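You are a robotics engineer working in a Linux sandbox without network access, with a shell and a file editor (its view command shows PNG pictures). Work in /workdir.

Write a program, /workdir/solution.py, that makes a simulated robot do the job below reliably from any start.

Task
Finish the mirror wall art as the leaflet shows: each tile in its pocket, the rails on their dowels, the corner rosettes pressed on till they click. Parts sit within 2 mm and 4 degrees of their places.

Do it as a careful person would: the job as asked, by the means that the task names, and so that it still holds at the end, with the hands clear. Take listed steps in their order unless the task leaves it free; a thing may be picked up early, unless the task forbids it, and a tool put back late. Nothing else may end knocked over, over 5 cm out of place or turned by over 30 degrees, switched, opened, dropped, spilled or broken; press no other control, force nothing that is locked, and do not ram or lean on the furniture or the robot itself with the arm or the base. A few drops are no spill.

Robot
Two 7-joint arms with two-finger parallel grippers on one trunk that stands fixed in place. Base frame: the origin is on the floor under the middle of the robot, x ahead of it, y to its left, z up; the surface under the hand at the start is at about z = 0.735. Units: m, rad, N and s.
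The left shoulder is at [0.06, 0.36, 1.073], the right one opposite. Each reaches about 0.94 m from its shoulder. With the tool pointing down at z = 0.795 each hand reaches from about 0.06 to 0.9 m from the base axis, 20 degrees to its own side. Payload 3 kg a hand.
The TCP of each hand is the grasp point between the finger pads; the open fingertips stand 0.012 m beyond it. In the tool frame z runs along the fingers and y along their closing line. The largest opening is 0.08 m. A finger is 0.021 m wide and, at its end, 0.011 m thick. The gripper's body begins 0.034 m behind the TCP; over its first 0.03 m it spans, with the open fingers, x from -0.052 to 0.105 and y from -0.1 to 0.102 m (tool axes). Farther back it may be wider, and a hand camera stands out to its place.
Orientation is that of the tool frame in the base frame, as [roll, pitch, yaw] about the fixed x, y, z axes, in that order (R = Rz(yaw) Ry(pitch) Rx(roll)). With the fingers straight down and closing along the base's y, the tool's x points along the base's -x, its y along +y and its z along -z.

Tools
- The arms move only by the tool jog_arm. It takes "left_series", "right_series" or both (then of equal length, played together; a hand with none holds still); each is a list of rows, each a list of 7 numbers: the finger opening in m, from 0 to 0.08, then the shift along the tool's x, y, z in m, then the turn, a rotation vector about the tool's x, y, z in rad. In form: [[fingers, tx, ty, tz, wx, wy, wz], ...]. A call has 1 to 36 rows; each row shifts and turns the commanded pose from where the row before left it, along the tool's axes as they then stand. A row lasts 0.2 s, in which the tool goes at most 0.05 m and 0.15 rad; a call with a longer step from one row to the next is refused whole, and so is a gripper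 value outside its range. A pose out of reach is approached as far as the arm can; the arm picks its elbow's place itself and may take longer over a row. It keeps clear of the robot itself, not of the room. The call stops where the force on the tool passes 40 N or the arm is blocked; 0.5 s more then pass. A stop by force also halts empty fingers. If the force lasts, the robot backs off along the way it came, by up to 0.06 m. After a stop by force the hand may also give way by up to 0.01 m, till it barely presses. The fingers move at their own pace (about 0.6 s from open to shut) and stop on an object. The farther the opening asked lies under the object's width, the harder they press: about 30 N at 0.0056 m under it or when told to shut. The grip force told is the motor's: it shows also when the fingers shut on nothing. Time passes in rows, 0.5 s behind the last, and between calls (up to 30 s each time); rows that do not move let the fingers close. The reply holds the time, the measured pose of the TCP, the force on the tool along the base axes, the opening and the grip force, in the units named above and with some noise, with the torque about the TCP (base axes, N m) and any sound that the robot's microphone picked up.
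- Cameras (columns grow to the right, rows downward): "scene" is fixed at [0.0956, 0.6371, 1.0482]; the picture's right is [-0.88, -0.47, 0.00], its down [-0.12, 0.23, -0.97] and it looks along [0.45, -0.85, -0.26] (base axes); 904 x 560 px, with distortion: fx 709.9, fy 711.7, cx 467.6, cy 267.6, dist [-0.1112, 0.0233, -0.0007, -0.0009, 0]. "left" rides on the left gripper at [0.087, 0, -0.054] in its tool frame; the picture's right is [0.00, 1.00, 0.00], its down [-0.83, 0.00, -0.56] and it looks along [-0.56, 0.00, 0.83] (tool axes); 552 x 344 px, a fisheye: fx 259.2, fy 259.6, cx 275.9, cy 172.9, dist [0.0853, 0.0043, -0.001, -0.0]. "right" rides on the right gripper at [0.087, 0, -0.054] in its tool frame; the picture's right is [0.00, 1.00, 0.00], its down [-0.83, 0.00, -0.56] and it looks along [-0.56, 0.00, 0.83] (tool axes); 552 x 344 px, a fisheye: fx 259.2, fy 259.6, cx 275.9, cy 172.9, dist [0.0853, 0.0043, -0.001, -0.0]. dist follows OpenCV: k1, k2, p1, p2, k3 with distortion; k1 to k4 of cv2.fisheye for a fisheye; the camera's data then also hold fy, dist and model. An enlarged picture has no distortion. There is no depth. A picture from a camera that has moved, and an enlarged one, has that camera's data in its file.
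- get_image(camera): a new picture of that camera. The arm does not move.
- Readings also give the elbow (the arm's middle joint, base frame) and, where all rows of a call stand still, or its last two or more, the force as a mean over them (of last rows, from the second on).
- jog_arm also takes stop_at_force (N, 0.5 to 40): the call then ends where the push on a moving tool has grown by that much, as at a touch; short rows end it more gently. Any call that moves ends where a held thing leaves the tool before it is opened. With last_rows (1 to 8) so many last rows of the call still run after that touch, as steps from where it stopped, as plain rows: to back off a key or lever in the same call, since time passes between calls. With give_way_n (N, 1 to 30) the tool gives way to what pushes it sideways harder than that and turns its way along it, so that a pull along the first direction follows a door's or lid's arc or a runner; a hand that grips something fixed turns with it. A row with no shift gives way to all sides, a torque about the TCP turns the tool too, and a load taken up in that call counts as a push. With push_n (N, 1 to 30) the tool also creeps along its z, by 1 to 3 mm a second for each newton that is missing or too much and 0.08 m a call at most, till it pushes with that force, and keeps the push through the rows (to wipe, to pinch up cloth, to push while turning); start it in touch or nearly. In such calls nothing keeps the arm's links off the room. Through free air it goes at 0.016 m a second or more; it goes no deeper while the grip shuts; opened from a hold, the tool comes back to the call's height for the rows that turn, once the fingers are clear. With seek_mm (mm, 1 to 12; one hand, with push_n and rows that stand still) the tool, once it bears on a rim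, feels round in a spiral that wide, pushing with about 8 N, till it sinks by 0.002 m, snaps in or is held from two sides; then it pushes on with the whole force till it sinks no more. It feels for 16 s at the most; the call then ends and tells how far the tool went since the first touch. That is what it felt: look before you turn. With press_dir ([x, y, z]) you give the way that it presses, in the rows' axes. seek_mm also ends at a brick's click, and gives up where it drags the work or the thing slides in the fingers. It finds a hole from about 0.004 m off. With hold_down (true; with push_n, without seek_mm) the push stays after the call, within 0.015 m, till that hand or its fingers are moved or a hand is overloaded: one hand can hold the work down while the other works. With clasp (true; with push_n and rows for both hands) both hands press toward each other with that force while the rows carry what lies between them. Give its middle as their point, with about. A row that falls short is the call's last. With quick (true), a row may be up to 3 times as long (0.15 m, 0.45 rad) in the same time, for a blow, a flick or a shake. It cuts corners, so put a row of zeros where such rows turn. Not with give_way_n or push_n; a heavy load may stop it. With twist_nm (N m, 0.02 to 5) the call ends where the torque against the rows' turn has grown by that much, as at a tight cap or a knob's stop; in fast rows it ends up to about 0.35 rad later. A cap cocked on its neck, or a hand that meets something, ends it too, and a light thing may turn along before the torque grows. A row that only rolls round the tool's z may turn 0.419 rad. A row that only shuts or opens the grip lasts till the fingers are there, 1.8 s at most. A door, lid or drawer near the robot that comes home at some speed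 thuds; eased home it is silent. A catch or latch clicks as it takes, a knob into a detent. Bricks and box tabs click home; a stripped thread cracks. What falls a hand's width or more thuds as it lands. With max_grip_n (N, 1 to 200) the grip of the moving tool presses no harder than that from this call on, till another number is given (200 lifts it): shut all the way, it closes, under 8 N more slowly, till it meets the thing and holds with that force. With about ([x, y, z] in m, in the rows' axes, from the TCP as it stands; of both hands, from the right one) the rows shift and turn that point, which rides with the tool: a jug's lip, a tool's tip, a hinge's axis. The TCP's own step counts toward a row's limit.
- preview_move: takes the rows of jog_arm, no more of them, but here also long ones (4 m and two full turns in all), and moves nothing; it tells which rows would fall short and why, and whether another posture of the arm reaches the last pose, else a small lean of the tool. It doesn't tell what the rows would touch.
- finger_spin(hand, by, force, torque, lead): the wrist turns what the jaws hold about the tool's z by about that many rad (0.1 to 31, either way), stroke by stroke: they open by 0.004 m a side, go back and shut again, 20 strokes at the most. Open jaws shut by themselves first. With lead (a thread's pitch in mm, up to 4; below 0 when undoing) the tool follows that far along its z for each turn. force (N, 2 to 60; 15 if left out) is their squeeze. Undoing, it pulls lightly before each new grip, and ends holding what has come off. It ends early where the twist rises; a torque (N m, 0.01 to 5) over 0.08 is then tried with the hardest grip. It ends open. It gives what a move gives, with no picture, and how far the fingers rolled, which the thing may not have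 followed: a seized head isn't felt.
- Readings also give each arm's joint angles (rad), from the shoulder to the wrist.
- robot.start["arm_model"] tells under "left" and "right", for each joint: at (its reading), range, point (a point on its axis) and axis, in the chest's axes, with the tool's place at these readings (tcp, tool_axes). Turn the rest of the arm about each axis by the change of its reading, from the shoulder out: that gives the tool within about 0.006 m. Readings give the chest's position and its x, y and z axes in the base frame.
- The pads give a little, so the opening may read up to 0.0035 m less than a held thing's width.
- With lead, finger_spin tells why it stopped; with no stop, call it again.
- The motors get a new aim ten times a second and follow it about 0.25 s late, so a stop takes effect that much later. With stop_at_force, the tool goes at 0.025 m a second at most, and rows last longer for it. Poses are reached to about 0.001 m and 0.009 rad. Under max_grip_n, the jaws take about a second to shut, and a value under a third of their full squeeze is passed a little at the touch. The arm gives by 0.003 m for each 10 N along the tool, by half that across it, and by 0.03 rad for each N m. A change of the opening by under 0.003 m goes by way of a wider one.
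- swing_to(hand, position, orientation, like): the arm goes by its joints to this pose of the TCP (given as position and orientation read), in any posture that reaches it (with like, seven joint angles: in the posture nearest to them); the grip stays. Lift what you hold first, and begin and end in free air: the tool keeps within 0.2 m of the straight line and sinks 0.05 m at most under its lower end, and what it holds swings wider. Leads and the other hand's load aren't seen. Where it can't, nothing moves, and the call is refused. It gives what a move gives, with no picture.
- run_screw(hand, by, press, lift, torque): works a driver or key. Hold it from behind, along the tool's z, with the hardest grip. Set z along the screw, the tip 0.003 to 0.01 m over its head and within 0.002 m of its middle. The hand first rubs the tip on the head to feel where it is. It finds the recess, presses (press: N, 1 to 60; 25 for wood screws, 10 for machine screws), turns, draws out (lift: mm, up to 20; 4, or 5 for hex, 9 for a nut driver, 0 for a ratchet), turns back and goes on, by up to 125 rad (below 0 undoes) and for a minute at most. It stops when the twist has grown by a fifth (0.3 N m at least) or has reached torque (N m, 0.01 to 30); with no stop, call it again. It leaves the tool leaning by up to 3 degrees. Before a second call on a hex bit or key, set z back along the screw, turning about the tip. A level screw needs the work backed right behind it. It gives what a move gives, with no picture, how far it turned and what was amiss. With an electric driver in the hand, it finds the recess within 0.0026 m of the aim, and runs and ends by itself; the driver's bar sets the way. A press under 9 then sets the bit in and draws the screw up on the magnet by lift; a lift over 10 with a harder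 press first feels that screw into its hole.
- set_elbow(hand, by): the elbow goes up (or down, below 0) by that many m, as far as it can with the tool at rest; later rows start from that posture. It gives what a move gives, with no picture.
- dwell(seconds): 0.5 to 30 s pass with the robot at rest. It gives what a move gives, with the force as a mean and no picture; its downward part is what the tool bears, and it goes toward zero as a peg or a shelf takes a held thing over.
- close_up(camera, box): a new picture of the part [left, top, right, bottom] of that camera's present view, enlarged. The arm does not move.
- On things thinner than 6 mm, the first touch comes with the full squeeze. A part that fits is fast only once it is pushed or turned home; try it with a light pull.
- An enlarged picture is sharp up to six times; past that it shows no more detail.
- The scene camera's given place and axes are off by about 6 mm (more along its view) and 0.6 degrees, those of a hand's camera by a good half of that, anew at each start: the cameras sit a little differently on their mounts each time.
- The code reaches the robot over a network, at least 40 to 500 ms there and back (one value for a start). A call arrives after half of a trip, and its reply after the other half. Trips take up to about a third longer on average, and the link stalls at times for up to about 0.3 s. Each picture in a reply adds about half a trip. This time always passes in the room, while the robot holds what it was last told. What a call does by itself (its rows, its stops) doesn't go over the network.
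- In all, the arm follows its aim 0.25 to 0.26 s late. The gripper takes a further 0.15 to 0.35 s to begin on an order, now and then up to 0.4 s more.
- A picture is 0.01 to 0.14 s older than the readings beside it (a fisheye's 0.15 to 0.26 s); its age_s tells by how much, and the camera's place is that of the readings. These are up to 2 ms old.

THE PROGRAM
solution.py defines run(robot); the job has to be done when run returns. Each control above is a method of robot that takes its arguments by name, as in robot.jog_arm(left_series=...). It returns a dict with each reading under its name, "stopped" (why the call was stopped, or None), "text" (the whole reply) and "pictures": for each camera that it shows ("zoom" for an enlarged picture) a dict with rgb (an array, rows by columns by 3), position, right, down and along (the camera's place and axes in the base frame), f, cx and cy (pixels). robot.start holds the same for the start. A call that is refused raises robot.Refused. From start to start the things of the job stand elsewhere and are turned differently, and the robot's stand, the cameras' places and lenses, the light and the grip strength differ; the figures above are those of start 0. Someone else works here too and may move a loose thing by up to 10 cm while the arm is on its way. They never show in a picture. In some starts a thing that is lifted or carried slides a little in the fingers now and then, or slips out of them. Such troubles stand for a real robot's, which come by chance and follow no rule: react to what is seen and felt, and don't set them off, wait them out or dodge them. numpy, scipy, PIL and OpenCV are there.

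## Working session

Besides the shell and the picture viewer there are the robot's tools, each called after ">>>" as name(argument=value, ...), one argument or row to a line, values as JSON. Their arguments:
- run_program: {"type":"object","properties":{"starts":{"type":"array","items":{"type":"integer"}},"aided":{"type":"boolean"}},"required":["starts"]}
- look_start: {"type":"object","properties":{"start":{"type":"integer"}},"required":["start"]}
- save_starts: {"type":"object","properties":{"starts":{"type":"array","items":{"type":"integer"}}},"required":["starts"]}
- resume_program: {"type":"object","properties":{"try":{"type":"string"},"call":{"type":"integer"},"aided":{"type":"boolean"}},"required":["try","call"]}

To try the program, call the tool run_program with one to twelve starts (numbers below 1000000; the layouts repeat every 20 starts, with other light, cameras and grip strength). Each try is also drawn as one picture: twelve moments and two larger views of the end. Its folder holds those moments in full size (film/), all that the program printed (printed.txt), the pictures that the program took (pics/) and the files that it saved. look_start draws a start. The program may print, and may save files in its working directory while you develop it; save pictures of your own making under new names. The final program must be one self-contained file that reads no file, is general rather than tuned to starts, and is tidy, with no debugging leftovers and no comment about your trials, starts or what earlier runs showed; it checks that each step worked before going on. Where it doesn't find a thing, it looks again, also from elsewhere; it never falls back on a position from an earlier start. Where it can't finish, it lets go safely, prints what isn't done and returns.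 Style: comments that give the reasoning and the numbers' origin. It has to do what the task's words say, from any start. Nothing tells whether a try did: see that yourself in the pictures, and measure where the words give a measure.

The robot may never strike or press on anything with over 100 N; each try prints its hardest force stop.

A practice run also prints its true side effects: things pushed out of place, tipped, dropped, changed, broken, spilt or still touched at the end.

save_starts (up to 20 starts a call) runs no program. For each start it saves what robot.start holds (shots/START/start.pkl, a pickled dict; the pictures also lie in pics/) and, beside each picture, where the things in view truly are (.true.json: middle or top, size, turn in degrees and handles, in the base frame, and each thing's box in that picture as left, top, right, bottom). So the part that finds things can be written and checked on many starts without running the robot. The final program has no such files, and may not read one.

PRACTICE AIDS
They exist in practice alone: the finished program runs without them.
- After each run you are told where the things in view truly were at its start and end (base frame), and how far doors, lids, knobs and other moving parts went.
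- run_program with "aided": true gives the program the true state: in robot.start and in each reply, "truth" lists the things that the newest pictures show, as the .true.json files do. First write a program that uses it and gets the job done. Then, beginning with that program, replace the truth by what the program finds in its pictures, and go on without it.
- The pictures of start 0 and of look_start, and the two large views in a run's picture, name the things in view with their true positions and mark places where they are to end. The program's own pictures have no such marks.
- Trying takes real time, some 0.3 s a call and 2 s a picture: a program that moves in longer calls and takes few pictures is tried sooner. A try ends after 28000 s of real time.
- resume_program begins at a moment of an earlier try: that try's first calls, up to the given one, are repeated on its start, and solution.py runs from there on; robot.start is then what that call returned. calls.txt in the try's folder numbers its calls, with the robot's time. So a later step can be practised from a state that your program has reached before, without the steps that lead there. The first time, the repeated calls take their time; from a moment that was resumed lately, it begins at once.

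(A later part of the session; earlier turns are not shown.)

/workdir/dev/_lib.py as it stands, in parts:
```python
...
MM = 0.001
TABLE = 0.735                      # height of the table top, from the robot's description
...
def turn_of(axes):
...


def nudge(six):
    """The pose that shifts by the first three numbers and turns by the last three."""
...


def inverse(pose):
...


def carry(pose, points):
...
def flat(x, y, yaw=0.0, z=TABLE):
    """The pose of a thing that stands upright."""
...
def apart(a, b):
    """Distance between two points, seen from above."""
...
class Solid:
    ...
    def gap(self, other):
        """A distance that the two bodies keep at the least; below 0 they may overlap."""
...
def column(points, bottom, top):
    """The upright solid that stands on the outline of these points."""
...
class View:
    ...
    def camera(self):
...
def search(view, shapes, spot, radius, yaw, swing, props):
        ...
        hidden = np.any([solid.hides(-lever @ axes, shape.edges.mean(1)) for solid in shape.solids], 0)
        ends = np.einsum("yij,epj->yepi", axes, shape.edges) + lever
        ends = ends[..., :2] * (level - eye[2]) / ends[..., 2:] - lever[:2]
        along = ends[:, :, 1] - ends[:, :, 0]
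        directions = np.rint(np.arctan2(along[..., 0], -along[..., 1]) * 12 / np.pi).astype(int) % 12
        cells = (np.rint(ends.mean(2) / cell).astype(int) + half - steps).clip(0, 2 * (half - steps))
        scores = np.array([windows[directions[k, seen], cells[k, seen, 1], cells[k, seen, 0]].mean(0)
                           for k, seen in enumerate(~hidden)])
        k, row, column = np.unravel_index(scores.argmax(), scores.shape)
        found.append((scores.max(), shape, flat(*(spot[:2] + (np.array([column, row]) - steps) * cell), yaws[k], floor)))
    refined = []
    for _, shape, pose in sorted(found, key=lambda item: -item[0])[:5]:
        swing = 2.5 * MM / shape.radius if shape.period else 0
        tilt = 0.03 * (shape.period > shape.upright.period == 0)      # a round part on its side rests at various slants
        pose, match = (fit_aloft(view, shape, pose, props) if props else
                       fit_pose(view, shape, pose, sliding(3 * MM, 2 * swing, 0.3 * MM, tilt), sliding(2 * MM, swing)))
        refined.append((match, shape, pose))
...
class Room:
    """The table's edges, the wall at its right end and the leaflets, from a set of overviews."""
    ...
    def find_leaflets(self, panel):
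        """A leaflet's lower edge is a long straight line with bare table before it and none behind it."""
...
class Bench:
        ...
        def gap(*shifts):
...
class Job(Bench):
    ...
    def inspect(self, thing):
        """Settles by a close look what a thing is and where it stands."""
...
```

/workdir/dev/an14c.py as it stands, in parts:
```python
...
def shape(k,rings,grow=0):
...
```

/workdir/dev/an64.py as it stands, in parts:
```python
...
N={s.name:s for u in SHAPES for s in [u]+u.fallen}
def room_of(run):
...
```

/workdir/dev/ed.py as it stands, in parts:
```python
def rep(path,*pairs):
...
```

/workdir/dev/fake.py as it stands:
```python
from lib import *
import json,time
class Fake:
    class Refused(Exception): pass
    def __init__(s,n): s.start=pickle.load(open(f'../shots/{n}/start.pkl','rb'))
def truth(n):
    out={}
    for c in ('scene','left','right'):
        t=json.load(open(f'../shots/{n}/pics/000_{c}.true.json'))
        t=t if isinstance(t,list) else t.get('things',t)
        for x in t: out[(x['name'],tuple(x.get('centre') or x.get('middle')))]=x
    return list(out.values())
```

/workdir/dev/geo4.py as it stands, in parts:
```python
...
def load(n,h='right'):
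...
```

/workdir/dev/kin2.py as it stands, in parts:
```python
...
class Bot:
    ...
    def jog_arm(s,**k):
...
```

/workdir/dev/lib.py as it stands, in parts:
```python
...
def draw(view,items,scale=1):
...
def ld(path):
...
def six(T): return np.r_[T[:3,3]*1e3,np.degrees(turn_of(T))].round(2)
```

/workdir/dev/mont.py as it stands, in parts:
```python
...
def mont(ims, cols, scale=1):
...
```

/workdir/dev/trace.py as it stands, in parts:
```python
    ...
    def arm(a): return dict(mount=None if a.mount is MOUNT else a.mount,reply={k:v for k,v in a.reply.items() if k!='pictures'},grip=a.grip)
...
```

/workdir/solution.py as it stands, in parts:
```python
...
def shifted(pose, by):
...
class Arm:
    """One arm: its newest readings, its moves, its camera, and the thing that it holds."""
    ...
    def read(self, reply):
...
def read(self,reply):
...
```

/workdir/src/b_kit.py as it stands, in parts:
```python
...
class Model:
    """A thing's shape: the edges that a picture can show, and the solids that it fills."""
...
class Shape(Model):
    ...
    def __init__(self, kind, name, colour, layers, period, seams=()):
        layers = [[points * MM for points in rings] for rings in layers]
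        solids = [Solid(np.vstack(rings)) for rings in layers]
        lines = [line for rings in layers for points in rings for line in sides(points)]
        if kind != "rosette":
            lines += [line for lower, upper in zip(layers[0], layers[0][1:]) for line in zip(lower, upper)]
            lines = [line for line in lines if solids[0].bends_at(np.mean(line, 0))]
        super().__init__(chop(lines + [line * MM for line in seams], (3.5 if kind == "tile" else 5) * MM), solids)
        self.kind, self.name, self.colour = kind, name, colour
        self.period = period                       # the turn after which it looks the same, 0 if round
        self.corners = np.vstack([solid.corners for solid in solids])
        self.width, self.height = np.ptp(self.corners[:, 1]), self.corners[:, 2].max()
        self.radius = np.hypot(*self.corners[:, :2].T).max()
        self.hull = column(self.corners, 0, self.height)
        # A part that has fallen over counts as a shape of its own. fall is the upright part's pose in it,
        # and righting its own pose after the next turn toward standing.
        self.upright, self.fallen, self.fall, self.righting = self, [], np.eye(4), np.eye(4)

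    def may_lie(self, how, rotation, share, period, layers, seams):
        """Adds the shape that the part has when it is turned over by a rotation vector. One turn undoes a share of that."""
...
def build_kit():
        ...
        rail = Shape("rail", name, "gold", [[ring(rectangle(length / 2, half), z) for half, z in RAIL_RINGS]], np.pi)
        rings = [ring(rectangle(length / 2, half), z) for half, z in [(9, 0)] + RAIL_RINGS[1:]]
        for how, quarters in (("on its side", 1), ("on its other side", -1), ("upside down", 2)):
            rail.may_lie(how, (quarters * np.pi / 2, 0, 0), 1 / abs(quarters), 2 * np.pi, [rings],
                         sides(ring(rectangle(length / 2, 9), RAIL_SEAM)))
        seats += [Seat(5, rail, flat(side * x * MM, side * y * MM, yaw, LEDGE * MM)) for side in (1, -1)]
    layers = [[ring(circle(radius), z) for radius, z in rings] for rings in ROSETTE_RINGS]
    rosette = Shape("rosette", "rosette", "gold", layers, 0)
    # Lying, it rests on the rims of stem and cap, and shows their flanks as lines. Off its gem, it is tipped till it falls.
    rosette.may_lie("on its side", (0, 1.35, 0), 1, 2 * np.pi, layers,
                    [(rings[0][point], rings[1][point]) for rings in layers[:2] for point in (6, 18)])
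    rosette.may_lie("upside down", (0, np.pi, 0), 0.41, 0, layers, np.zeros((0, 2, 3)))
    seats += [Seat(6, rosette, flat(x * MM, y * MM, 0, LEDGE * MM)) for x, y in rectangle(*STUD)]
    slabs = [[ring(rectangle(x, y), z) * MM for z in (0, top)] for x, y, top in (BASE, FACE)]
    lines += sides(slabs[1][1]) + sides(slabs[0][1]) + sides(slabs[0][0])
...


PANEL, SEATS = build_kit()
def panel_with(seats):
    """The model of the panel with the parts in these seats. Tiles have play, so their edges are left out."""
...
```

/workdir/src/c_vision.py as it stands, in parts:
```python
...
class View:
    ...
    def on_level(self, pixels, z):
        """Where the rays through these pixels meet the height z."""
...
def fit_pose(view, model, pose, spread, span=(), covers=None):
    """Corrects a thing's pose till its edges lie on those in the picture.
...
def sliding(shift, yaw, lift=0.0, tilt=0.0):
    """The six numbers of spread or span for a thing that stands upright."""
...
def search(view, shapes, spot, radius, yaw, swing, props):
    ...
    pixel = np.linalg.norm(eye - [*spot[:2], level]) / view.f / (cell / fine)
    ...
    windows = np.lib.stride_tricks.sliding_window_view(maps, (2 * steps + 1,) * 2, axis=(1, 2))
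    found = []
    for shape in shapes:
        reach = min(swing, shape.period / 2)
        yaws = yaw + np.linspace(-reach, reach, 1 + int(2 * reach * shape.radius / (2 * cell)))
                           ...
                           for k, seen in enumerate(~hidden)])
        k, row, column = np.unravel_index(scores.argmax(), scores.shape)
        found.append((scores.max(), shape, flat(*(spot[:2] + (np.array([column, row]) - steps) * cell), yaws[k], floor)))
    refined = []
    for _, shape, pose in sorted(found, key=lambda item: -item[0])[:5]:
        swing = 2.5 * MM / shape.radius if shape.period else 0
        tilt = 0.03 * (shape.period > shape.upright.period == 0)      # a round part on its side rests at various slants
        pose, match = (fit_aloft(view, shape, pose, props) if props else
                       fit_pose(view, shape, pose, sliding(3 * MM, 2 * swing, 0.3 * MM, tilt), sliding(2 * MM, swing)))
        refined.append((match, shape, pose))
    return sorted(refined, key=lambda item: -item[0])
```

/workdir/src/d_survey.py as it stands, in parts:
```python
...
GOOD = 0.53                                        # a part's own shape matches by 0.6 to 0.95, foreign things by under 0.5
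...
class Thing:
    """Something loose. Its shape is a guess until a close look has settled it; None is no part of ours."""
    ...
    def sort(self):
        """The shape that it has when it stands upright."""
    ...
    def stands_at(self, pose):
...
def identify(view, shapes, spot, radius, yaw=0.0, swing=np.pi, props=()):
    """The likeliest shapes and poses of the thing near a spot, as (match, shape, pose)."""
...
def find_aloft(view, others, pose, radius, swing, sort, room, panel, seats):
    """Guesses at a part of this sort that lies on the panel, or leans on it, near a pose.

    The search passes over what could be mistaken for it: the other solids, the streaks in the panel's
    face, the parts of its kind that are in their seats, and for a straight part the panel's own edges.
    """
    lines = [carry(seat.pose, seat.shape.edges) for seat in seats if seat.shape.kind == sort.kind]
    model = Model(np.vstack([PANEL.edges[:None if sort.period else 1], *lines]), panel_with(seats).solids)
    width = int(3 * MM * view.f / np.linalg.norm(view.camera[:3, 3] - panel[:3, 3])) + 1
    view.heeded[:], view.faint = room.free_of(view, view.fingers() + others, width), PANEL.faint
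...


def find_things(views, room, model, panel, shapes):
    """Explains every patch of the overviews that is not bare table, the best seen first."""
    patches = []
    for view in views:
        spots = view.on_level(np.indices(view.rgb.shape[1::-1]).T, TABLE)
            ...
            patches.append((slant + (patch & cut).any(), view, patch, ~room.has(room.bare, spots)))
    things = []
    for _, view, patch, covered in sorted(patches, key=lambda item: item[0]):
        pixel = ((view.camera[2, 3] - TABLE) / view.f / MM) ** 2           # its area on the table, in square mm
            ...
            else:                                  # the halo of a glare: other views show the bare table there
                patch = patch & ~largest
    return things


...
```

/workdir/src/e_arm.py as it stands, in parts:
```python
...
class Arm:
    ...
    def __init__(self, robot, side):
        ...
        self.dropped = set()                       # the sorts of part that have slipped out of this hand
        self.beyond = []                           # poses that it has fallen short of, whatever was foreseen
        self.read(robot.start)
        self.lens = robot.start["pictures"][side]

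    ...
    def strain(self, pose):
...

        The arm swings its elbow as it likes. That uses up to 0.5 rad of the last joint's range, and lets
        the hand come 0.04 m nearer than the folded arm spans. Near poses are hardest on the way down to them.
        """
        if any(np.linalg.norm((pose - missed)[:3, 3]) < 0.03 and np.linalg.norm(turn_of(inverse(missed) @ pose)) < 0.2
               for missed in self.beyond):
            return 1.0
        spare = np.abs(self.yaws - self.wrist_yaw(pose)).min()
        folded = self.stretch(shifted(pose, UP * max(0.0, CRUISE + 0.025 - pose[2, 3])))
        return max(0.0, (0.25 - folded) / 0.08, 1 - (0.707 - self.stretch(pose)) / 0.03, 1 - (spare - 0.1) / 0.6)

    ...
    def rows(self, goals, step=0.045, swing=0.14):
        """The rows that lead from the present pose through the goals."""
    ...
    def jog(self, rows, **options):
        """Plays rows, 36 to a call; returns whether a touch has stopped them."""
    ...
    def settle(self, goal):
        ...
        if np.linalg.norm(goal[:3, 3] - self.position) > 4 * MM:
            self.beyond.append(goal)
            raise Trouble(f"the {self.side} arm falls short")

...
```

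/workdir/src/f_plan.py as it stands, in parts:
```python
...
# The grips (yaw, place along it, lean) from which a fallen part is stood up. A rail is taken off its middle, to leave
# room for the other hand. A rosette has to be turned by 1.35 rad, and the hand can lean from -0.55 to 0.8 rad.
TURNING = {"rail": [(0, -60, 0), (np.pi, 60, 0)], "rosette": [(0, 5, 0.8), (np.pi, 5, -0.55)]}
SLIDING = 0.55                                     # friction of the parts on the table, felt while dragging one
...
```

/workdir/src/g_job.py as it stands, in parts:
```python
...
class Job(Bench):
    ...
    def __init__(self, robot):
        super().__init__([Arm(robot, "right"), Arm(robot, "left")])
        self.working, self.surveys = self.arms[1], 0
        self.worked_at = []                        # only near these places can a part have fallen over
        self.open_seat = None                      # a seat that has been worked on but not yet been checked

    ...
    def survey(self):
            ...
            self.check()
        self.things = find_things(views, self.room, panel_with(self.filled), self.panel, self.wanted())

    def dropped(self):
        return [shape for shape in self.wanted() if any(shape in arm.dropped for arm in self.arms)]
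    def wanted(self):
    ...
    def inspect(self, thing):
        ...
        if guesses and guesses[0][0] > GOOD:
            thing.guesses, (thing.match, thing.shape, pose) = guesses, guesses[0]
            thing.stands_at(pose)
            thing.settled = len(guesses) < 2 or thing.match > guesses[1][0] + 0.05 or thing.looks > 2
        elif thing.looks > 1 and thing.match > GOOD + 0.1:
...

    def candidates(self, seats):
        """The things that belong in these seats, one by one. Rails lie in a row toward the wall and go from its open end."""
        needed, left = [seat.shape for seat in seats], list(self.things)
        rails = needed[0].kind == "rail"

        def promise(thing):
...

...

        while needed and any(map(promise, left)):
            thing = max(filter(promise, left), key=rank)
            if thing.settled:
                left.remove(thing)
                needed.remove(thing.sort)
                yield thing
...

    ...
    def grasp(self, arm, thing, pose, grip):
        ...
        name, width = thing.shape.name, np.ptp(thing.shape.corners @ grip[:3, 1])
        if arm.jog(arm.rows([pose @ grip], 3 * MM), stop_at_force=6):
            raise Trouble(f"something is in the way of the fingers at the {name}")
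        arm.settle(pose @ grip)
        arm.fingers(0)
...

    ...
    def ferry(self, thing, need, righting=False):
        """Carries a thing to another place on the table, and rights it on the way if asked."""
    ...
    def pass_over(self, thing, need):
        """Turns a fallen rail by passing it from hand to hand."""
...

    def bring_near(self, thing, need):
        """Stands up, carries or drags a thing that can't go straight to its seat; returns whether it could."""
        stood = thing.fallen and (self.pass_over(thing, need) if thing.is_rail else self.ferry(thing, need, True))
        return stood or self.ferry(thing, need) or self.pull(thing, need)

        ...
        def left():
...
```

```bash
cd /workdir; cp -r src src_ctx11a; cd dev; cat > _e.py <<'E'
from ed import *
rep('b_kit.py',
'''        self.hull = column(self.corners, 0, self.height)
''','''        self.hull = column(self.corners, 0, self.height)
        self.ends = Model(self.edges[np.ptp(self.edges[..., 0], axis=1) < 1e-6], solids)
''',
'''    # Lying, it rests on the rims of stem and cap, and shows their flanks as lines. Off its gem, it is tipped till it falls.
    rosette.may_lie("on its side", (0, 1.35, 0), 1, 2 * np.pi, layers,
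                    [(rings[0][point], rings[1][point]) for rings in layers[:2] for point in (6, 18)])
    rosette.may_lie("upside down", (0, np.pi, 0), 0.41, 0, layers, np.zeros((0, 2, 3)))
''','''    # Lying, it rests on the rims of stem and cap, and shows their flanks as lines. It need only be turned past
    # its balance: by its middle's height, it falls upright from 0.55 rad, and on its side from 2.1 rad.
    flanks = [(rings[0][point], rings[1][point]) for rings in layers[:2] for point in (6, 18)]
    rosette.may_lie("on its side", (0, 1.35, 0), 0.8, 2 * np.pi, layers, flanks)
    rosette.may_lie("with its stem propped up", (0, 1.8, 0), 0.25, 2 * np.pi, layers, flanks)
    rosette.may_lie("upside down", (0, np.pi, 0), 0.38, 0, layers, np.zeros((0, 2, 3)))
''')
rep('f_plan.py',
'''# room for the other hand. A rosette has to be turned by 1.35 rad, and the hand can lean from -0.55 to 0.8 rad.
TURNING = {"rail": [(0, -60, 0), (np.pi, 60, 0)], "rosette": [(0, 5, 0.8), (np.pi, 5, -0.55)]}''',
'''# room for the other hand. A rosette has to be turned by up to 1.2 rad, and the hand can lean from -0.5 to 0.9 rad.
TURNING = {"rail": [(0, -60, 0), (np.pi, 60, 0)], "rosette": [(0, 5, 0.8), (np.pi, 5, -0.35)]}''')
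rep('c_vision.py',
'''                       fit_pose(view, shape, pose, sliding(3 * MM, 2 * swing, 0.3 * MM, tilt), sliding(2 * MM, swing)))
        refined.append((match, shape, pose))
''','''                       fit_pose(view, shape, pose, sliding(3 * MM, 2 * swing, 0.3 * MM, tilt), sliding(2 * MM, swing)))
        if shape.kind == "rail":                   # its long edges outvote the ends, so these get a search of their own
            slid = fit_pose(view, shape.ends, pose, 5 * MM * np.eye(6)[0], 9 * MM * np.eye(6)[0])[0]
            pose, match = max((pose, match), fit_pose(view, shape, slid, sliding(0.5 * MM, 0.002)), key=lambda fit: fit[1])
        refined.append((match, shape, pose))
''')
rep('d_survey.py',
'''    The search passes over what could be mistaken for it: the other solids, the streaks in the panel's
    face, the parts of its kind that are in their seats, and for a straight part the panel's own edges.
    """
    lines = [carry(seat.pose, seat.shape.edges) for seat in seats if seat.shape.kind == sort.kind]
    model = Model(np.vstack([PANEL.edges[:None if sort.period else 1], *lines]), panel_with(seats).solids)
''','''    The search passes over what could be mistaken for it: the other solids, the streaks in the panel's
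    face, and the edges of the panel and of the parts in their seats, the tiles' only if it is a tile.
    """
    lines = [carry(seat.pose, seat.shape.edges) for seat in seats if seat.shape.kind != "tile" or sort.kind == "tile"]
    model = Model(np.vstack([PANEL.edges, *lines]), panel_with(seats).solids)
''')
E
python3 _e.py; cat > an65.py <<'E'
from an64 import *
ims=[]
for run,n,true in (('050_start125',142,(655,-350)),('050_start125',167,(655,-350))):
    v,z=ld(f'/workdir/runs/{run}/v{n}.pkl'); R=N['rosette']
    g=identify(v,[R]+R.fallen,np.array([.664,-.348,TABLE]),0.014); print([(round(float(m),2),s.name,six(p).round(0).tolist()) for m,s,p in g[:3]])
    ims.append(cv2.resize(draw(v,[(s,p) for m,s,p in g[:1]],2),(600,600)))
cv2.imwrite('o.png',mont(ims,3))
for run,n,true in [('050_start131',n,(427,-159)) for n in (185,205,222,242)]:
    v,z=ld(f'/workdir/runs/{run}/v{n}.pkl'); room=room_of(run); passed=[]; t=time.time(); seats=[SEATS[i] for i in z['filled']]
    print(run,n,true)
    for k in range(3):
        g=find_aloft(v,passed,z['panel'],0.2,np.pi,N['rosette'],room,z['panel'],seats)
        if not g: break
        print('   ',[(round(float(m),2),s.name,six(p)[[0,1,2,5]].round(0).tolist()) for m,s,p in g[:2]],round(time.time()-t),flush=True)
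        if true and apart(g[0][2][:2,3]*1e3,true)<25: break
        passed.append(Thing(g).solid)
E
time python3 an65.py
```

```text
[(0.22, 'rosette on its side', [656.0, -349.0, 735.0, 0.0, 0.0, 11.0]), (0.22, 'rosette', [650.0, -345.0, 735.0, -0.0, -0.0, -0.0]), (0.1, 'rosette with its stem propped up', [649.0, -338.0, 735.0, -2.0, -0.0, -174.0])]
[(0.22, 'rosette', [648.0, -345.0, 735.0, 0.0, 0.0, -0.0]), (0.21, 'rosette on its side', [658.0, -348.0, 735.0, 0.0, -0.0, 11.0]), (0.11, 'rosette with its stem propped up', [650.0, -339.0, 735.0, -1.0, 0.0, -174.0])]
050_start131 185 (427, -159)
    [(0.55, 'rosette on its side', [431.0, -242.0, 761.0, 175.0]), (0.48, 'rosette', [410.0, -203.0, 765.0, -88.0])] 2
    [(0.53, 'rosette on its side', [330.0, -138.0, 765.0, -173.0]), (0.42, 'rosette with its stem propped up', [313.0, -115.0, 761.0, -11.0])] 5
    [(0.7, 'rosette on its side', [427.0, -159.0, 756.0, 134.0]), (0.43, 'rosette with its stem propped up', [442.0, -139.0, 764.0, -140.0])] 7
050_start131 205 (427, -159)
    [(0.38, 'rosette upside down', [322.0, -184.0, 765.0, -88.0])] 2
050_start131 222 (427, -159)
    [(0.53, 'rosette with its stem propped up', [283.0, -197.0, 765.0, -176.0]), (0.5, 'rosette on its side', [359.0, -213.0, 765.0, 95.0])] 2
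    [(0.5, 'rosette on its side', [359.0, -213.0, 765.0, 95.0])] 4
    [(0.55, 'rosette on its side', [304.0, -106.0, 757.0, -1.0])] 6
050_start131 242 (427, -159)
    [(0.54, 'rosette on its side', [431.0, -249.0, 761.0, 176.0]), (0.43, 'rosette with its stem propped up', [313.0, -115.0, 761.0, -10.0])] 2
    [(0.48, 'rosette on its side', [333.0, -143.0, 765.0, 174.0]), (0.43, 'rosette with its stem propped up', [313.0, -115.0, 761.0, -10.0])] 4
    [(0.58, 'rosette with its stem propped up', [333.0, -204.0, 765.0, 15.0]), (0.51, 'rosette on its side', [316.0, -192.0, 765.0, -173.0])] 6
real	0m26.729s
user	0m26.570s
sys	0m1.465s
```

View /workdir/dev/o.png

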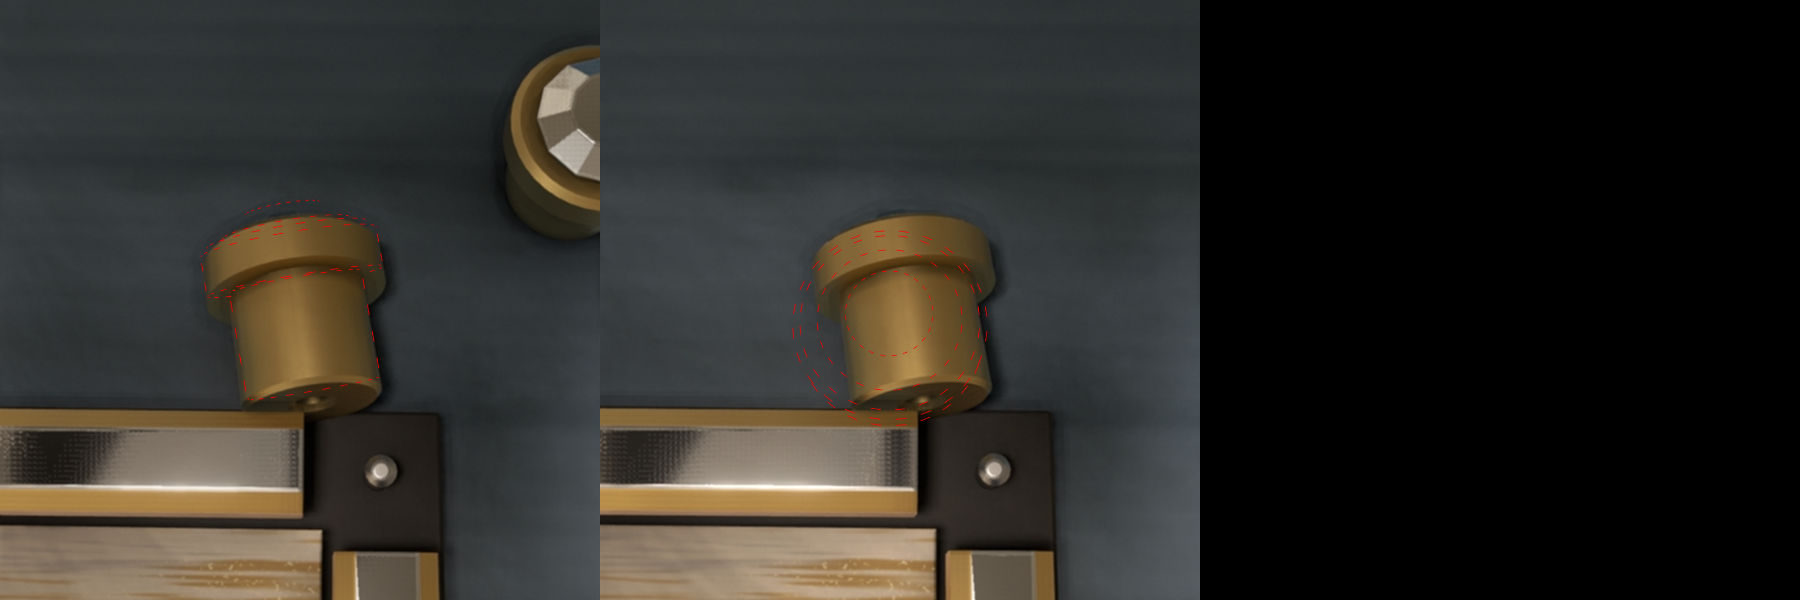

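```bash
cd /workdir/dev; cat > an66.py <<'E'
from an64 import *
import _lib,inspect
v,z=ld('/workdir/runs/050_start125/v142.pkl'); S=N['rosette with its stem propped up']
best=[]
for dx in (-4,0,4):
  for tl in (-0.1,0.05,0.2):
    p=flat(.656+dx*MM,-.349,np.radians(11))@nudge((0,0,0,0,tl,0))
    p,m=fit_pose(v,S,p,[4*MM,3*MM,2*MM,0,.15,.1],[5*MM,3*MM,0,0,0.1,0]); best.append((round(m,2),six(inverse(flat(.656,-.349,np.radians(11)))@p).tolist()))
print(*sorted(best)[::-1][:4],sep='\n')
src=inspect.getsource(_lib.search).replace("        k, row, column = np.unravel_index","        DBG.append((shape,scores,yaws,spot,steps,cell))\n        k, row, column = np.unravel_index")
_lib.DBG=[]; exec(src,_lib.__dict__)
for run,n,true in [('050_start131',n,(427,-159)) for n in (185,205,222,242)]:
    v,z=ld(f'/workdir/runs/{run}/v{n}.pkl'); room=room_of(run); seats=[SEATS[i] for i in z['filled']]; _lib.DBG.clear()
    g=find_aloft(v,[],z['panel'],0.2,np.pi,N['rosette'],room,z['panel'],seats)
    shape,scores,yaws,spot,steps,cell=_lib.DBG[1]
    b=scores.max(0); pk=np.argwhere(b==ndimage.maximum_filter(b,9)); pk=pk[np.argsort(-b[tuple(pk.T)])][:200]
    xy=spot[:2]+(pk[:,::-1]-steps)*cell
    hit=[i for i,q in enumerate(xy) if apart(q*1e3,true)<14]
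    print(n,shape.name,b[tuple(pk[0])],[(i,round(float(b[tuple(pk[i])]),3),(xy[i]*1e3).round().tolist(),round(np.degrees(yaws[scores[:,pk[i][0],pk[i][1]].argmax()]))) for i in hit[:3]])
E
time python3 an66.py
```

```text
(0.71, [-1.45, 0.32, -0.12, 0.1, -5.67, -2.01])
(0.7, [-2.06, 0.36, 0.37, 0.1, -4.86, -2.07])
(0.7, [-2.25, 0.3, 0.29, -0.05, -4.51, -2.14])
(0.69, [-2.18, 0.37, 0.39, 0.1, -4.68, -2.07])
185 rosette on its side 0.44575468 [(4, 0.373, [424.0, -164.0], -225)]
205 rosette on its side 0.3806915 [(7, 0.244, [424.0, -160.0], -225)]
222 rosette on its side 0.3796478 [(7, 0.281, [421.0, -164.0], -236)]
242 rosette on its side 0.41702637 [(10, 0.338, [424.0, -165.0], -225)]
real	0m9.661s
user	0m10.275s
sys	0m0.521s
```

```bash
cd /workdir/dev; cat > _e.py <<'E'
from ed import *
rep('b_kit.py','(0, 1.8, 0), 0.25,','(0, 1.7, 0), 0.2,')
rep('c_vision.py',
'''        k, row, column = np.unravel_index(scores.argmax(), scores.shape)
        found.append((scores.max(), shape, flat(*(spot[:2] + (np.array([column, row]) - steps) * cell), yaws[k], floor)))
    refined = []
    for _, shape, pose in sorted(found, key=lambda item: -item[0])[:5]:
''','''        best = scores.max(0)
        peaks = np.argwhere(best == ndimage.maximum_filter(best, 9))
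        for row, column in peaks[np.argsort(-best[tuple(peaks.T)])[:count]]:
            place = spot[:2] + (np.array([column, row]) - steps) * cell
            found.append((best[row, column], shape, flat(*place, yaws[scores[:, row, column].argmax()], floor)))
    refined = []
    for _, shape, pose in sorted(found, key=lambda item: -item[0])[:5 * count]:
''',
'''    found = []
    for shape in shapes:
        reach = min''','''    found, count = [], 14 if props else 1          # among the panel's many lines, a part may be only the tenth best
    for shape in shapes:
        reach = min''',
'tilt = 0.03 * (shape.period','tilt = 0.05 * (shape.period')
E
python3 _e.py; time python3 an65.py
```

```text
[(0.58, 'rosette with its stem propped up', [653.0, -349.0, 735.0, -0.0, 0.0, 9.0]), (0.23, 'rosette on its side', [656.0, -349.0, 735.0, 1.0, 0.0, 11.0]), (0.22, 'rosette', [650.0, -345.0, 735.0, -0.0, -0.0, -0.0])]
[(0.57, 'rosette with its stem propped up', [653.0, -349.0, 735.0, -1.0, -0.0, 9.0]), (0.22, 'rosette', [648.0, -345.0, 735.0, 0.0, 0.0, -0.0]), (0.2, 'rosette on its side', [658.0, -348.0, 735.0, 0.0, -0.0, 11.0])]
050_start131 185 (427, -159)
    [(0.7, 'rosette on its side', [427.0, -159.0, 756.0, 134.0]), (0.59, 'rosette with its stem propped up', [395.0, -189.0, 764.0, -166.0])] 10
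050_start131 205 (427, -159)
    [(0.69, 'rosette on its side', [427.0, -159.0, 757.0, 137.0]), (0.61, 'rosette with its stem propped up', [297.0, -122.0, 757.0, -1.0])] 7
050_start131 222 (427, -159)
    [(0.64, 'rosette on its side', [427.0, -159.0, 757.0, 136.0]), (0.61, 'rosette on its side', [323.0, -188.0, 765.0, 13.0])] 8
050_start131 242 (427, -159)
    [(0.72, 'rosette on its side', [426.0, -160.0, 757.0, 134.0]), (0.58, 'rosette with its stem propped up', [352.0, -274.0, 765.0, 14.0])] 10
real	0m37.421s
user	0m42.258s
sys	0m0.691s
```

```bash
cd /workdir/dev; time python3 an61.py
```

```text
049_start110 66 (591, -175)
    [(0.68, 'silver tile 57 x 20', [591.0, -175.0, 756.0, -79.0]), (0.45, 'silver tile 57 x 20', [486.0, -260.0, 757.0, 93.0])] 3
049_start110 177 (617, -439)
    [(0.67, 'long rail', [619.0, -439.0, 746.0, -151.0]), (0.54, 'long rail upside down', [486.0, -286.0, 756.0, -89.0])] 32
049_start116 84 (488, -458)
    [(0.72, 'long rail upside down', [391.0, -296.0, 755.0, 88.0]), (0.69, 'long rail upside down', [390.0, -296.0, 757.0, 88.0])] 26
    [(0.55, 'long rail', [496.0, -299.0, 756.0, -80.0]), (0.53, 'long rail', [441.0, -298.0, 757.0, -79.0])] 48
    [(0.53, 'long rail', [441.0, -298.0, 757.0, -79.0]), (0.53, 'long rail', [435.0, -285.0, 765.0, -79.0])] 69
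049_start116 99 (488, -458)
    [(0.55, 'long rail on its other side', [389.0, -285.0, 756.0, 89.0]), (0.54, 'long rail on its other side', [389.0, -284.0, 757.0, 88.0])] 21
    [(0.55, 'long rail', [490.0, -286.0, 763.0, -78.0]), (0.54, 'long rail', [494.0, -288.0, 757.0, -79.0])] 41
    [(0.51, 'long rail', [436.0, -286.0, 764.0, -77.0]), (0.5, 'long rail on its other side', [417.0, -286.0, 764.0, -78.0])] 64
049_start116 131 (488, -458)
    [(0.71, 'long rail upside down', [390.0, -296.0, 756.0, 88.0]), (0.66, 'long rail upside down', [390.0, -318.0, 756.0, 88.0])] 27
    [(0.54, 'long rail', [437.0, -298.0, 766.0, -79.0]), (0.54, 'long rail', [437.0, -298.0, 766.0, -79.0])] 54
    [(0.54, 'long rail', [492.0, -299.0, 762.0, -78.0]), (0.52, 'long rail', [495.0, -299.0, 757.0, -78.0])] 80
049_start115 115 None
    [(0.67, 'long rail upside down', [334.0, -204.0, 756.0, -91.0]), (0.55, 'long rail', [334.0, -213.0, 757.0, -91.0])] 28
    [(0.49, 'long rail', [386.0, -209.0, 756.0, -80.0]), (0.49, 'long rail', [387.0, -211.0, 756.0, -80.0])] 53
    [(0.61, 'long rail', [488.0, -208.0, 755.0, -91.0]), (0.6, 'long rail', [487.0, -215.0, 756.0, -91.0])] 77
049_start119 61 (559, -196)
    [(0.79, 'black tile 40 x 20', [559.0, -196.0, 756.0, -112.0]), (0.48, 'black tile 40 x 20', [420.0, -142.0, 756.0, -92.0])] 2
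045_start5 34 (482, -320)
    [(0.77, 'long rail', [480.0, -320.0, 757.0, -173.0]), (0.77, 'long rail', [480.0, -320.0, 756.0, -173.0])] 27
045_start2 38 (494, -280)
    [(0.71, 'long rail', [495.0, -280.0, 756.0, -162.0]), (0.66, 'long rail', [477.0, -286.0, 756.0, -163.0])] 24
real	6m19.543s
user	4m54.543s
sys	1m28.965s
```

```bash
cd /workdir/dev; cat > _e.py <<'E'
from ed import *
rep('c_vision.py',
'''    found, count = [], 14 if props else 1          # among the panel's many lines, a part may be only the tenth best
''','''    # Among the panel's many lines, the right place of a round part may be only the tenth best.
    found, count = [], 14 if props and shapes[0].kind == "rosette" else 1
''',
'''        if shape.kind == "rail":                   # its long''','''        if shape.kind == "rail" and not props:     # its long''')
rep('d_survey.py',
'''def find_things(views, room, model, panel, shapes):
    """Explains every patch of the overviews that is not bare table, the best seen first."""
    patches = []
''','''def find_things(views, room, model, panel, shapes, known=()):
    """Explains every patch of the overviews that is neither bare table nor a known thing, the best seen first."""
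    patches = []
''',
'''    things = []
    for _, view, patch, covered''','''    things = list(known)
    for _, view, patch, covered''',
'''                patch = patch & ~largest
    return things
''','''                patch = patch & ~largest
    return things[len(known):]
''')
rep('e_arm.py',
'''        self.beyond = []                           # poses that it has fallen short of, whatever was foreseen
''','''        self.mishaps = []                          # poses that it did not get to, whatever was foreseen
''',
'''        the hand come 0.04 m nearer than the folded arm spans. Near poses are hardest on the way down to them.
        """
        if any(np.linalg.norm((pose - missed)[:3, 3]) < 0.03 and np.linalg.norm(turn_of(inverse(missed) @ pose)) < 0.2
               for missed in self.beyond):
            return 1.0
''','''        the hand come 0.04 m nearer than the folded arm spans. Near poses are hardest on the way down to them.
        One mishap at a pose makes others look better, and two rule it out.
        """
        failed = sum(0.5 for missed in self.mishaps if np.linalg.norm((pose - missed)[:3, 3]) < 0.03
                     and np.linalg.norm(turn_of(inverse(missed) @ pose)) < 0.2)
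''',
'''        return max(0.0, (0.25 - folded) / 0.08,''','''        return max(failed, (0.25 - folded) / 0.08,''',
'''            self.beyond.append(goal)
''','''            self.mishaps += [goal] * 2
''')
rep('g_job.py',
'''        self.working, self.surveys = self.arms[1], 0
''','''        self.working, self.surveys, self.overviews = self.arms[1], 0, []
''',
'''        self.things = find_things(views, self.room, panel_with(self.filled), self.panel, self.wanted())

''','''        self.overviews, self.things = views, []
        self.things = self.unexplained()

    def unexplained(self):
        return find_things(self.overviews, self.room, panel_with(self.filled), self.panel, self.wanted(), self.things)

''',
'''            thing.guesses, (thing.match, thing.shape, pose) = guesses, guesses[0]
            thing.stands_at(pose)
''','''            lump = thing.match <= GOOD and thing.solid
            thing.guesses, (thing.match, thing.shape, pose) = guesses, guesses[0]
            thing.stands_at(pose)
            if lump and thing.is_rail:             # two rails that touch have looked like one thing
                self.things += [other for other in self.unexplained() if other.solid.gap(lump) < 0]
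''',
'''        needed, left = [seat.shape for seat in seats], list(self.things)
''','''        needed, given = [seat.shape for seat in seats], []
''',
'''        while needed and any(map(promise, left)):
            thing = max(filter(promise, left), key=rank)
            if thing.settled:
                left.remove(thing)
''','''        while needed and (left := [thing for thing in self.things if thing not in given and promise(thing)]):
            thing = max(left, key=rank)
            if thing.settled:
                given.append(thing)
''',
'''        if arm.jog(arm.rows([pose @ grip], 3 * MM), stop_at_force=6):
            raise''','''        if arm.jog(arm.rows([pose @ grip], 3 * MM), stop_at_force=6):
            arm.mishaps.append(pose @ grip)
            raise''',
'''    def bring_near(self, thing, need):
        """Stands up, carries or drags a thing that can't go straight to its seat; returns whether it could."""
        stood = thing.fallen and (self.pass_over(thing, need) if thing.is_rail else self.ferry(thing, need, True))
''','''    def tip_up(self, thing, need):
        """Turns a fallen rosette with one hand. One that stands on its gem may be tipped any way."""
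        for _ in range(1 if thing.shape.period else 8):
            if self.ferry(thing, need, True):
                return True
            thing.stands_at(thing.pose @ flat(0, 0, 0 if thing.shape.period else np.pi / 4, 0))
        return False

    def bring_near(self, thing, need):
        """Stands up, carries or drags a thing that can't go straight to its seat; returns whether it could."""
        stood = thing.fallen and (self.pass_over if thing.is_rail else self.tip_up)(thing, need)
''')
E
python3 _e.py; grep -n "beyond" ../src/*.py *.py | grep -v _lib; cat > an67.py <<'E'
from an64 import *
for run,ns in (('050_start131',(186,187,188,206,207,208,223,224,243,244)),('050_start125',(180,181,182,252,253,254))):
  for n in ns:
    v,z=ld(f'/workdir/runs/{run}/v{n}.pkl'); room=room_of(run); seats=[SEATS[i] for i in z['filled']]
    c=v.on_level(np.array(v.rgb.shape[1::-1])/2,.76)
    g=find_aloft(v,[],flat(*c[:2]),0.025,np.pi,N['rosette'],room,z['panel'],seats)
    print(run,n,[(round(float(m),2),s.name,six(p)[[0,1,2,5]].round(0).tolist()) for m,s,p in g[:1]],flush=True)
E
time python3 an67.py; cat st2.py | head -40
```

```text
_e.py:25:'''        self.beyond = []                           # poses that it has fallen short of, whatever was foreseen
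_e.py:31:               for missed in self.beyond):
_e.py:40:'''            self.beyond.append(goal)
050_start131 186 [(0.46, 'rosette on its side', [300.0, -109.0, 757.0, 3.0])]
050_start131 187 [(0.54, 'rosette on its side', [426.0, -159.0, 756.0, 137.0])]
050_start131 188 [(0.39, 'rosette on its side', [382.0, -308.0, 756.0, -1.0])]
050_start131 206 []
050_start131 207 [(0.5, 'rosette on its side', [297.0, -186.0, 766.0, -179.0])]
050_start131 208 []
050_start131 223 [(0.39, 'rosette on its side', [360.0, -158.0, 765.0, 14.0])]
050_start131 224 [(0.42, 'rosette on its side', [380.0, -302.0, 757.0, 2.0])]
050_start131 243 [(0.47, 'rosette on its side', [310.0, -129.0, 760.0, 16.0])]
050_start131 244 [(0.68, 'rosette on its side', [427.0, -158.0, 756.0, 136.0])]
050_start125 180 []
050_start125 181 [(0.44, 'rosette on its side', [416.0, -205.0, 766.0, 1.0])]
050_start125 182 [(0.43, 'rosette on its side', [434.0, -154.0, 765.0, 0.0])]
050_start125 252 [(0.4, 'rosette on its side', [416.0, -187.0, 766.0, -0.0])]
050_start125 253 [(0.45, 'rosette on its side', [485.0, -123.0, 765.0, 90.0])]
050_start125 254 [(0.45, 'rosette on its side', [493.0, -254.0, 764.0, 12.0])]
from lib import *
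import lib,glob
def rundir(n): return sorted(glob.glob(f'/workdir/runs/02[789]_start{n}'))[-1]
def state(n): return pickle.load(open(rundir(n)+'/state.pkl','rb'))
def plan(z,scale=480,title=''):
    im=np.full((int(.95*scale),int(1.3*scale),3),255,np.uint8)
    def px(p): p=np.atleast_2d(p); return np.rint(np.c_[(0.55-p[:,1])*scale,(1.05-p[:,0])*scale]).astype(np.int32)
    un=lambda a:np.unpackbits(a)[:PLAN.shape[0]*PLAN.shape[1]].reshape(PLAN.shape[:2])>0
    for m,c in ((z['room']['bare'],(235,235,235)),(z['room']['inland'],(255,230,200))):
        q=px(PLAN[un(m)]).clip(0,[im.shape[1]-1,im.shape[0]-1]); im[q[:,1],q[:,0]]=c
    for l in z['leaflets']: cv2.polylines(im,[cv2.convexHull(px(l))],True,(0,0,255),1)
    cv2.polylines(im,[px(carry(z['panel'],ring(rectangle(.149,.109),0)))],True,(0,0,0),1)
    cv2.line(im,*map(tuple,px([[0,z['room']['end']],[1.1,z['room']['end']]])),(0,0,0),2)
    cv2.line(im,*map(tuple,px([[z['room']['front'],-1],[z['room']['front'],1]])),(0,0,0),1)
    for g,c,settled,looks,m,name,pose in z['things']:
        cv2.polylines(im,[cv2.convexHull(px(c))],True,(0,140,0) if settled and name else (200,0,200),1)
    cv2.putText(im,title,(5,20),0,.7,(0,0,0),2)
    return im
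if __name__=='__main__':
    ns=[int(a) for a in sys.argv[1:]]
    ims=[plan(state(n),title=str(n)) for n in ns]
    cv2.imwrite('o.png',np.vstack([np.hstack(ims[k:k+3]) for k in range(0,len(ims),3)]))
real	3m37.067s
user	6m3.567s
sys	0m5.392s
```

```bash
cd /workdir/dev; cat resurvey.py; echo ------; cat res.py; ls x*.py
```

```text
from st2 import *
from fake import truth
def one(n):
    s=state(n); views=[ld(rundir(n)+f'/v{k}.pkl')[0] for k in range(1,7)]
    for v in views: v.mount=s['right']['mount']
    room=Room(views); room.find_leaflets(s['panel']); things=find_things(views,room,PANEL,s['panel'],SHAPES)
    old=[t for t in s['things'] if t[2] and t[5]]; out=[]; ghosts=[]; used=set()
    for t in things:
        k=min(range(len(old)),key=lambda k:apart(old[k][1].mean(0),t.spot))
        if apart(old[k][1].mean(0),t.spot)<.012 and k not in used: out.append(old[k]); used.add(k)
        else:
            out.append(([(m,x.name,p) for m,x,p in t.guesses],t.solid.corners,False,0,t.match,t.shape and t.shape.name,t.pose))
            if t.spot[1]<.2: ghosts.append((t.spot[:2].round(2).tolist(),round(float(t.match),2)))
    pickle.dump(out,open(f'things{n}.pkl','wb'))
    miss=[x['name'] for x in truth(n) if 'panel' not in x['name'] and min(apart(x['centre'],t.spot) for t in things)>.015]
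    return n,len(things),'missed',miss,[old[k][5] for k in range(len(old)) if k not in used],'others',ghosts,round(room.front-s['room']['front'],3),round(room.end-s['room']['end'],3),len(room.leaflets)-len(s['leaflets'])
if __name__=='__main__':
    from multiprocessing import Pool
    for r in Pool(2).imap(one,[int(a) for a in sys.argv[1:]] or range(20)): print(*r,flush=True)
------
from lib import *
def line_res(v,pose,a,b,covers,piece=0.004,faint=5,reach=3):
    m=Model([(a,b)],covers,piece*1e3); e=v.open_edges(m,pose,v.fingers())
    if len(e)<2: return None
    ends=v.project(carry(pose,e)); sl,ac=v.slopes(ends,reach); k=sl[:,1:-1].argmax(1)+1; i=np.arange(len(k))
    l,c,r=sl[i,k-1],sl[i,k],sl[i,k+1]; ok=(c>faint)&(c>=l)&(c>=r)
    if ok.sum()<2: return None
    off=(k-2*reach+(l-r)/(2*np.minimum(l-2*c+r,-1e-6)))/2
    d=(b-a)/np.linalg.norm(b-a); out=np.array([d[1],-d[0],0])
    g=[((v.project(carry(pose,e+w*1e-3))-ends).mean(1)*ac).sum(1)[ok].mean() for w in (out,UP)]
    return np.median(off[ok]),g
if __name__=='__main__':
    CAL=pickle.load(open('cal.pkl','rb'))
    lines=[]
    for k,(step,sh,seat) in enumerate(SEATS[:10]):
        lines+=[(f'{sh.name} {j}',*l) for j,l in enumerate(sides(carry(seat,ring(inset(sh.solids[0].corners[:4,:2],-PLAY*MM),5*MM))))]
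    for n,(x,y,z) in (('face',FACE),('base',BASE),('foot',(*BASE[:2],0))):
        lines+=[(f'{n} {j}',*l) for j,l in enumerate(sides(ring(rectangle(x,y),z)*MM))]
    R={l[0]:[] for l in lines}
    for s in STARTS:
        d=sv.load(s); mount,panel=CAL[s]
        for k in range(4):
            v=mk(d[f'c{k}'],mount)
            for n,a,b in lines:
                r=line_res(v,panel,a,b,PANEL.solids)
                if r: R[n].append([r[0],*r[1]])
    for n,r in R.items():
        r=np.array(r)
        if len(r)<5: continue
        near=r[:,1]*r[:,2]
        x=np.linalg.lstsq(r[:,1:],r[:,0],rcond=None)[0]
        print(n,len(r),'out',round(np.median(r[:,0]/r[:,1]),2),'| out,up',x.round(2),'rms px',round(np.std(r[:,0]-r[:,1:]@x),2))
x1.py
x2.py
x3.py
x4.py
xbase.py
xdrag.py
xdrop.py
xdrop1.py
xdrop2.py
xdrop3.py
xexp.py
xmeet.py
xprev.py
xrails.py
xroll.py
xstop.py
xsurvey.py
xswing.py
xtruth.py
```

```bash
cd /workdir/dev; grep -n "survey$" -A3 ../runs/050_start121/log.txt | grep -m12 "survey\|fit v.* panel" | cut -c1-100; cat > an68.py <<'E'
from an64 import *
run='050_start121'
for first,name,p in ((79,'long rail',(.401,-.522,178.2)),(100,'long rail on its other side',(.392,-.530,171.6)),(131,'long rail on its other side',(.392,-.530,171.6))):
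    vs=[ld(f'/workdir/runs/{run}/v{k}.pkl') for k in range(first,first+6)]; z=vs[0][1]; vs=[v for v,_ in vs]
    print([v.camera[:3,3].round(2).tolist() for v in vs[:1]+vs[-1:]])
    room=Room(vs); room.find_leaflets(z['panel']); filled=[SEATS[i] for i in z['filled']]; wanted=list(dict.fromkeys(s.shape for s in SEATS if s not in filled))
    things=find_things(vs,room,panel_with(filled),z['panel'],wanted)
    t=min(things,key=lambda t:apart(t.spot,(.40,-.53))); print('lump',t.match,t.spot); lump=t.solid
    t.shape=N[name]; t.stands_at(flat(p[0],p[1],np.radians(p[2]))); t0=time.time()
    for o in find_things(vs,room,panel_with(filled),z['panel'],wanted,things): print('  ',o.shape and o.shape.name,round(o.match,2),o.spot.round(3),round(o.solid.gap(lump),3),round(o.solid.gap(t.solid),3),time.time()-t0)
E
python3 an68.py
```

```text
1:0s c0 survey
3-23s c16     fit v7 panel 0.85 [-2.6, 1.4, 5.6, -0.2, -0.1, 0.0]
4-23s c16     fit v7 panel 0.69 [2.8, -1.4, 5.8, 0.2, 0.3, -0.0]
43:154s c79 survey
45-184s c95     fit v28 panel 0.844 [0.1, -1.0, 0.0, 0.0, -0.0, 0.1]
46-184s c95     fit v28 panel 0.69 [-0.0, 1.0, 0.0, -0.0, 0.0, 0.1]
263:707s c383 survey
264-734s c398     fit v85 panel 0.773 [-0.1, -0.3, 0.0, 0.0, 0.0, 0.4]
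265-734s c398     fit v85 panel 0.713 [0.1, 0.3, 0.0, -0.0, 0.0, 0.4]
266-734s c398     fit v85 panel 0.773 [-0.1, -0.6, 0.0, 0.0, 0.0, 0.0]
335:851s c465 survey
336-878s c480     fit v105 panel 0.776 [0.1, -0.2, 0.0, 0.0, 0.0, 0.3]
[[0.52, -0.43, 1.15], [0.38, -0.43, 1.16]]
lump 0.4968215049511865 [ 0.43189793 -0.49650669  0.755     ]
   long rail 0.49 [ 0.551 -0.464  0.755] -0.04 0.007 1.9508018493652344
[[0.51, -0.16, 1.15], [0.32, -0.27, 1.04]]
lump 0.6401765733579035 [ 0.54517902 -0.46685213  0.74610375]
   long rail 0.64 [ 0.545 -0.467  0.746] -0.018 0.012 2.0433526039123535
[[0.52, -0.42, 1.15], [0.38, -0.42, 1.15]]
lump 0.4774767242083602 [ 0.39030122 -0.54842816  0.755     ]
   short rail 0.59 [ 0.389 -0.579  0.746] -0.022 0.006 1.8636829853057861
```

```bash
cd /workdir; awk '$2>458 && $2<483' runs/050_start127/calls.txt; awk '$2>378 && $2<402' runs/050_start124/calls.txt; cat dev/xdrag.py | head -40; grep "^23[6-9] \|^24[01] " runs/050_start127/joints.txt
```

```text
234 460.7 s jog_arm
235 460.9 s close_up
236 462.0 s preview_move
237 466.9 s jog_arm
238 468.0 s jog_arm
239 472.3 s jog_arm
240 476.7 s jog_arm
241 478.4 s jog_arm
242 480.7 s jog_arm
190 379.5 s swing_to
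191 379.9 s preview_move
192 386.7 s jog_arm
193 387.9 s jog_arm
194 389.0 s jog_arm
195 393.6 s jog_arm
196 400.0 s jog_arm
197 401.3 s jog_arm
def truth(robot,name,near):
    r=robot.get_image(camera='right')
    c=[t for t in r['truth'] if name in t['name']]
    t=min(c,key=lambda t:apart(t['centre'],near)); return np.array(t['centre']),np.radians(t['yaw']),t['tilt']
def run(robot):
    import pickle
    start=pickle.load(open('/workdir/shots/2/start.pkl','rb'))
    j=Job(_Proxy(robot,start)); _J[0]=j; arm=j.right; arm.read(robot.start)
    p=np.array([0.546,-0.556,0.746]); arm.grip=0
    for lean,behind,push,cam,step in EXP:
        p,yaw,_=truth(robot,'short frame rail',p)
        way=np.pi/2+wrap(2*yaw)/2
        tool=hand_pose((0,0,0),way+np.pi*cam,toward(way+np.pi,lean))
        edge=carry(tool,[(-10.5*MM,0,TIP),(10.5*MM,0,TIP)])
        top=np.array([*p[:2],TABLE+.022])
        tool=shifted(tool,top-heading(way)*behind*MM-(edge[edge[:,2].argmin()] if lean else edge.mean(0)))
        arm.move(shifted(tool,UP*0.03)); arm.move(shifted(tool,UP*0.01)); arm.settle(shifted(tool,UP*0.01))
        arm.lower(0.016,2); z=arm.position[2]
        s,down=arm.pose,[float(v) for v in -arm.pose[2,:3]]
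        arm.jog(arm.rows([s]*4+[shifted(s,heading(way)*0.025)]*3,step*MM),push_n=push,press_dir=down)
        f=arm.reply['right_ft_force']; e=arm.position-s[:3,3]; log(arm.reply['text'][:300]); arm.look()
        arm.move(shifted(arm.pose,UP*0.02),step=5*MM)
        q,y2,tilt=truth(robot,'short frame rail',p)
        print(lean,behind,push,cam,step,'touch',round((z-tool[2,3])*1e3,1),'hand',(e*1e3).round(1),'F',f,'rail',((q-p)*1e3).round(0),round(np.degrees(y2-yaw)),tilt); p=q
EXP=[(0.5,3,4,0,4),(0.5,3,10,0,4),(0.5,7,4,0,4),(0.5,7,10,0,4),(0.5,0,10,0,4)]
237 467 right [707.3, 129.8, 778.2, -113.1] [0.323, 1.29, 0.578, 0.944, -0.571, 0.867, -0.356] [0.3521, -0.2151, 1.0934]
238 468 right [705.9, 128.9, 777.8, -113.0] [0.318, 1.281, 0.578, 0.962, -0.572, 0.859, -0.353] [0.3533, -0.2168, 1.0967]
239 472 right [705.2, 128.6, 763.1, -113.0] [0.326, 1.311, 0.569, 0.942, -0.572, 0.846, -0.356] [0.3513, -0.2134, 1.087]
240 477 right [672.9, 96.5, 761.8, -113.2] [0.216, 1.138, 0.555, 1.311, -0.606, 0.681, -0.272] [0.3614, -0.2494, 1.1416]
241 478 right [672.7, 96.6, 761.9, -113.2] [0.216, 1.138, 0.555, 1.311, -0.606, 0.681, -0.274] [0.3614, -0.2494, 1.1416]
```

```bash
cd /workdir; cat > dev/xd2.py <<'E'

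def run(robot):
    import pickle
    start=pickle.load(open('/workdir/runs/050_start127/start.pkl','rb')) if False else None
    arm=Arm.__new__(Arm); arm.robot=robot; arm.side='right'; arm.load=None; arm.clicked=False; arm.grip=0.0; arm.mirror=1
    arm.shoulder=np.array([0.06,-0.36,1.073]); arm.yaws=np.array([-2.07,3.64]); arm.read(robot.start)
    shift=np.array([-0.072,-0.07,0.0])
    s,down=arm.pose,[float(v) for v in -arm.pose[2,:3]]
    rows=arm.rows([s]*4+[shifted(s,shift)],np.linalg.norm(shift)/25)
    r=robot.jog_arm(right_series=rows,push_n=10,press_dir=down); print(r['text'][:900])
    r=robot.get_image(camera='right')
E
cat src/[a-y]_*.py dev/xd2.py > solution.py
```

```text
(no output)
```

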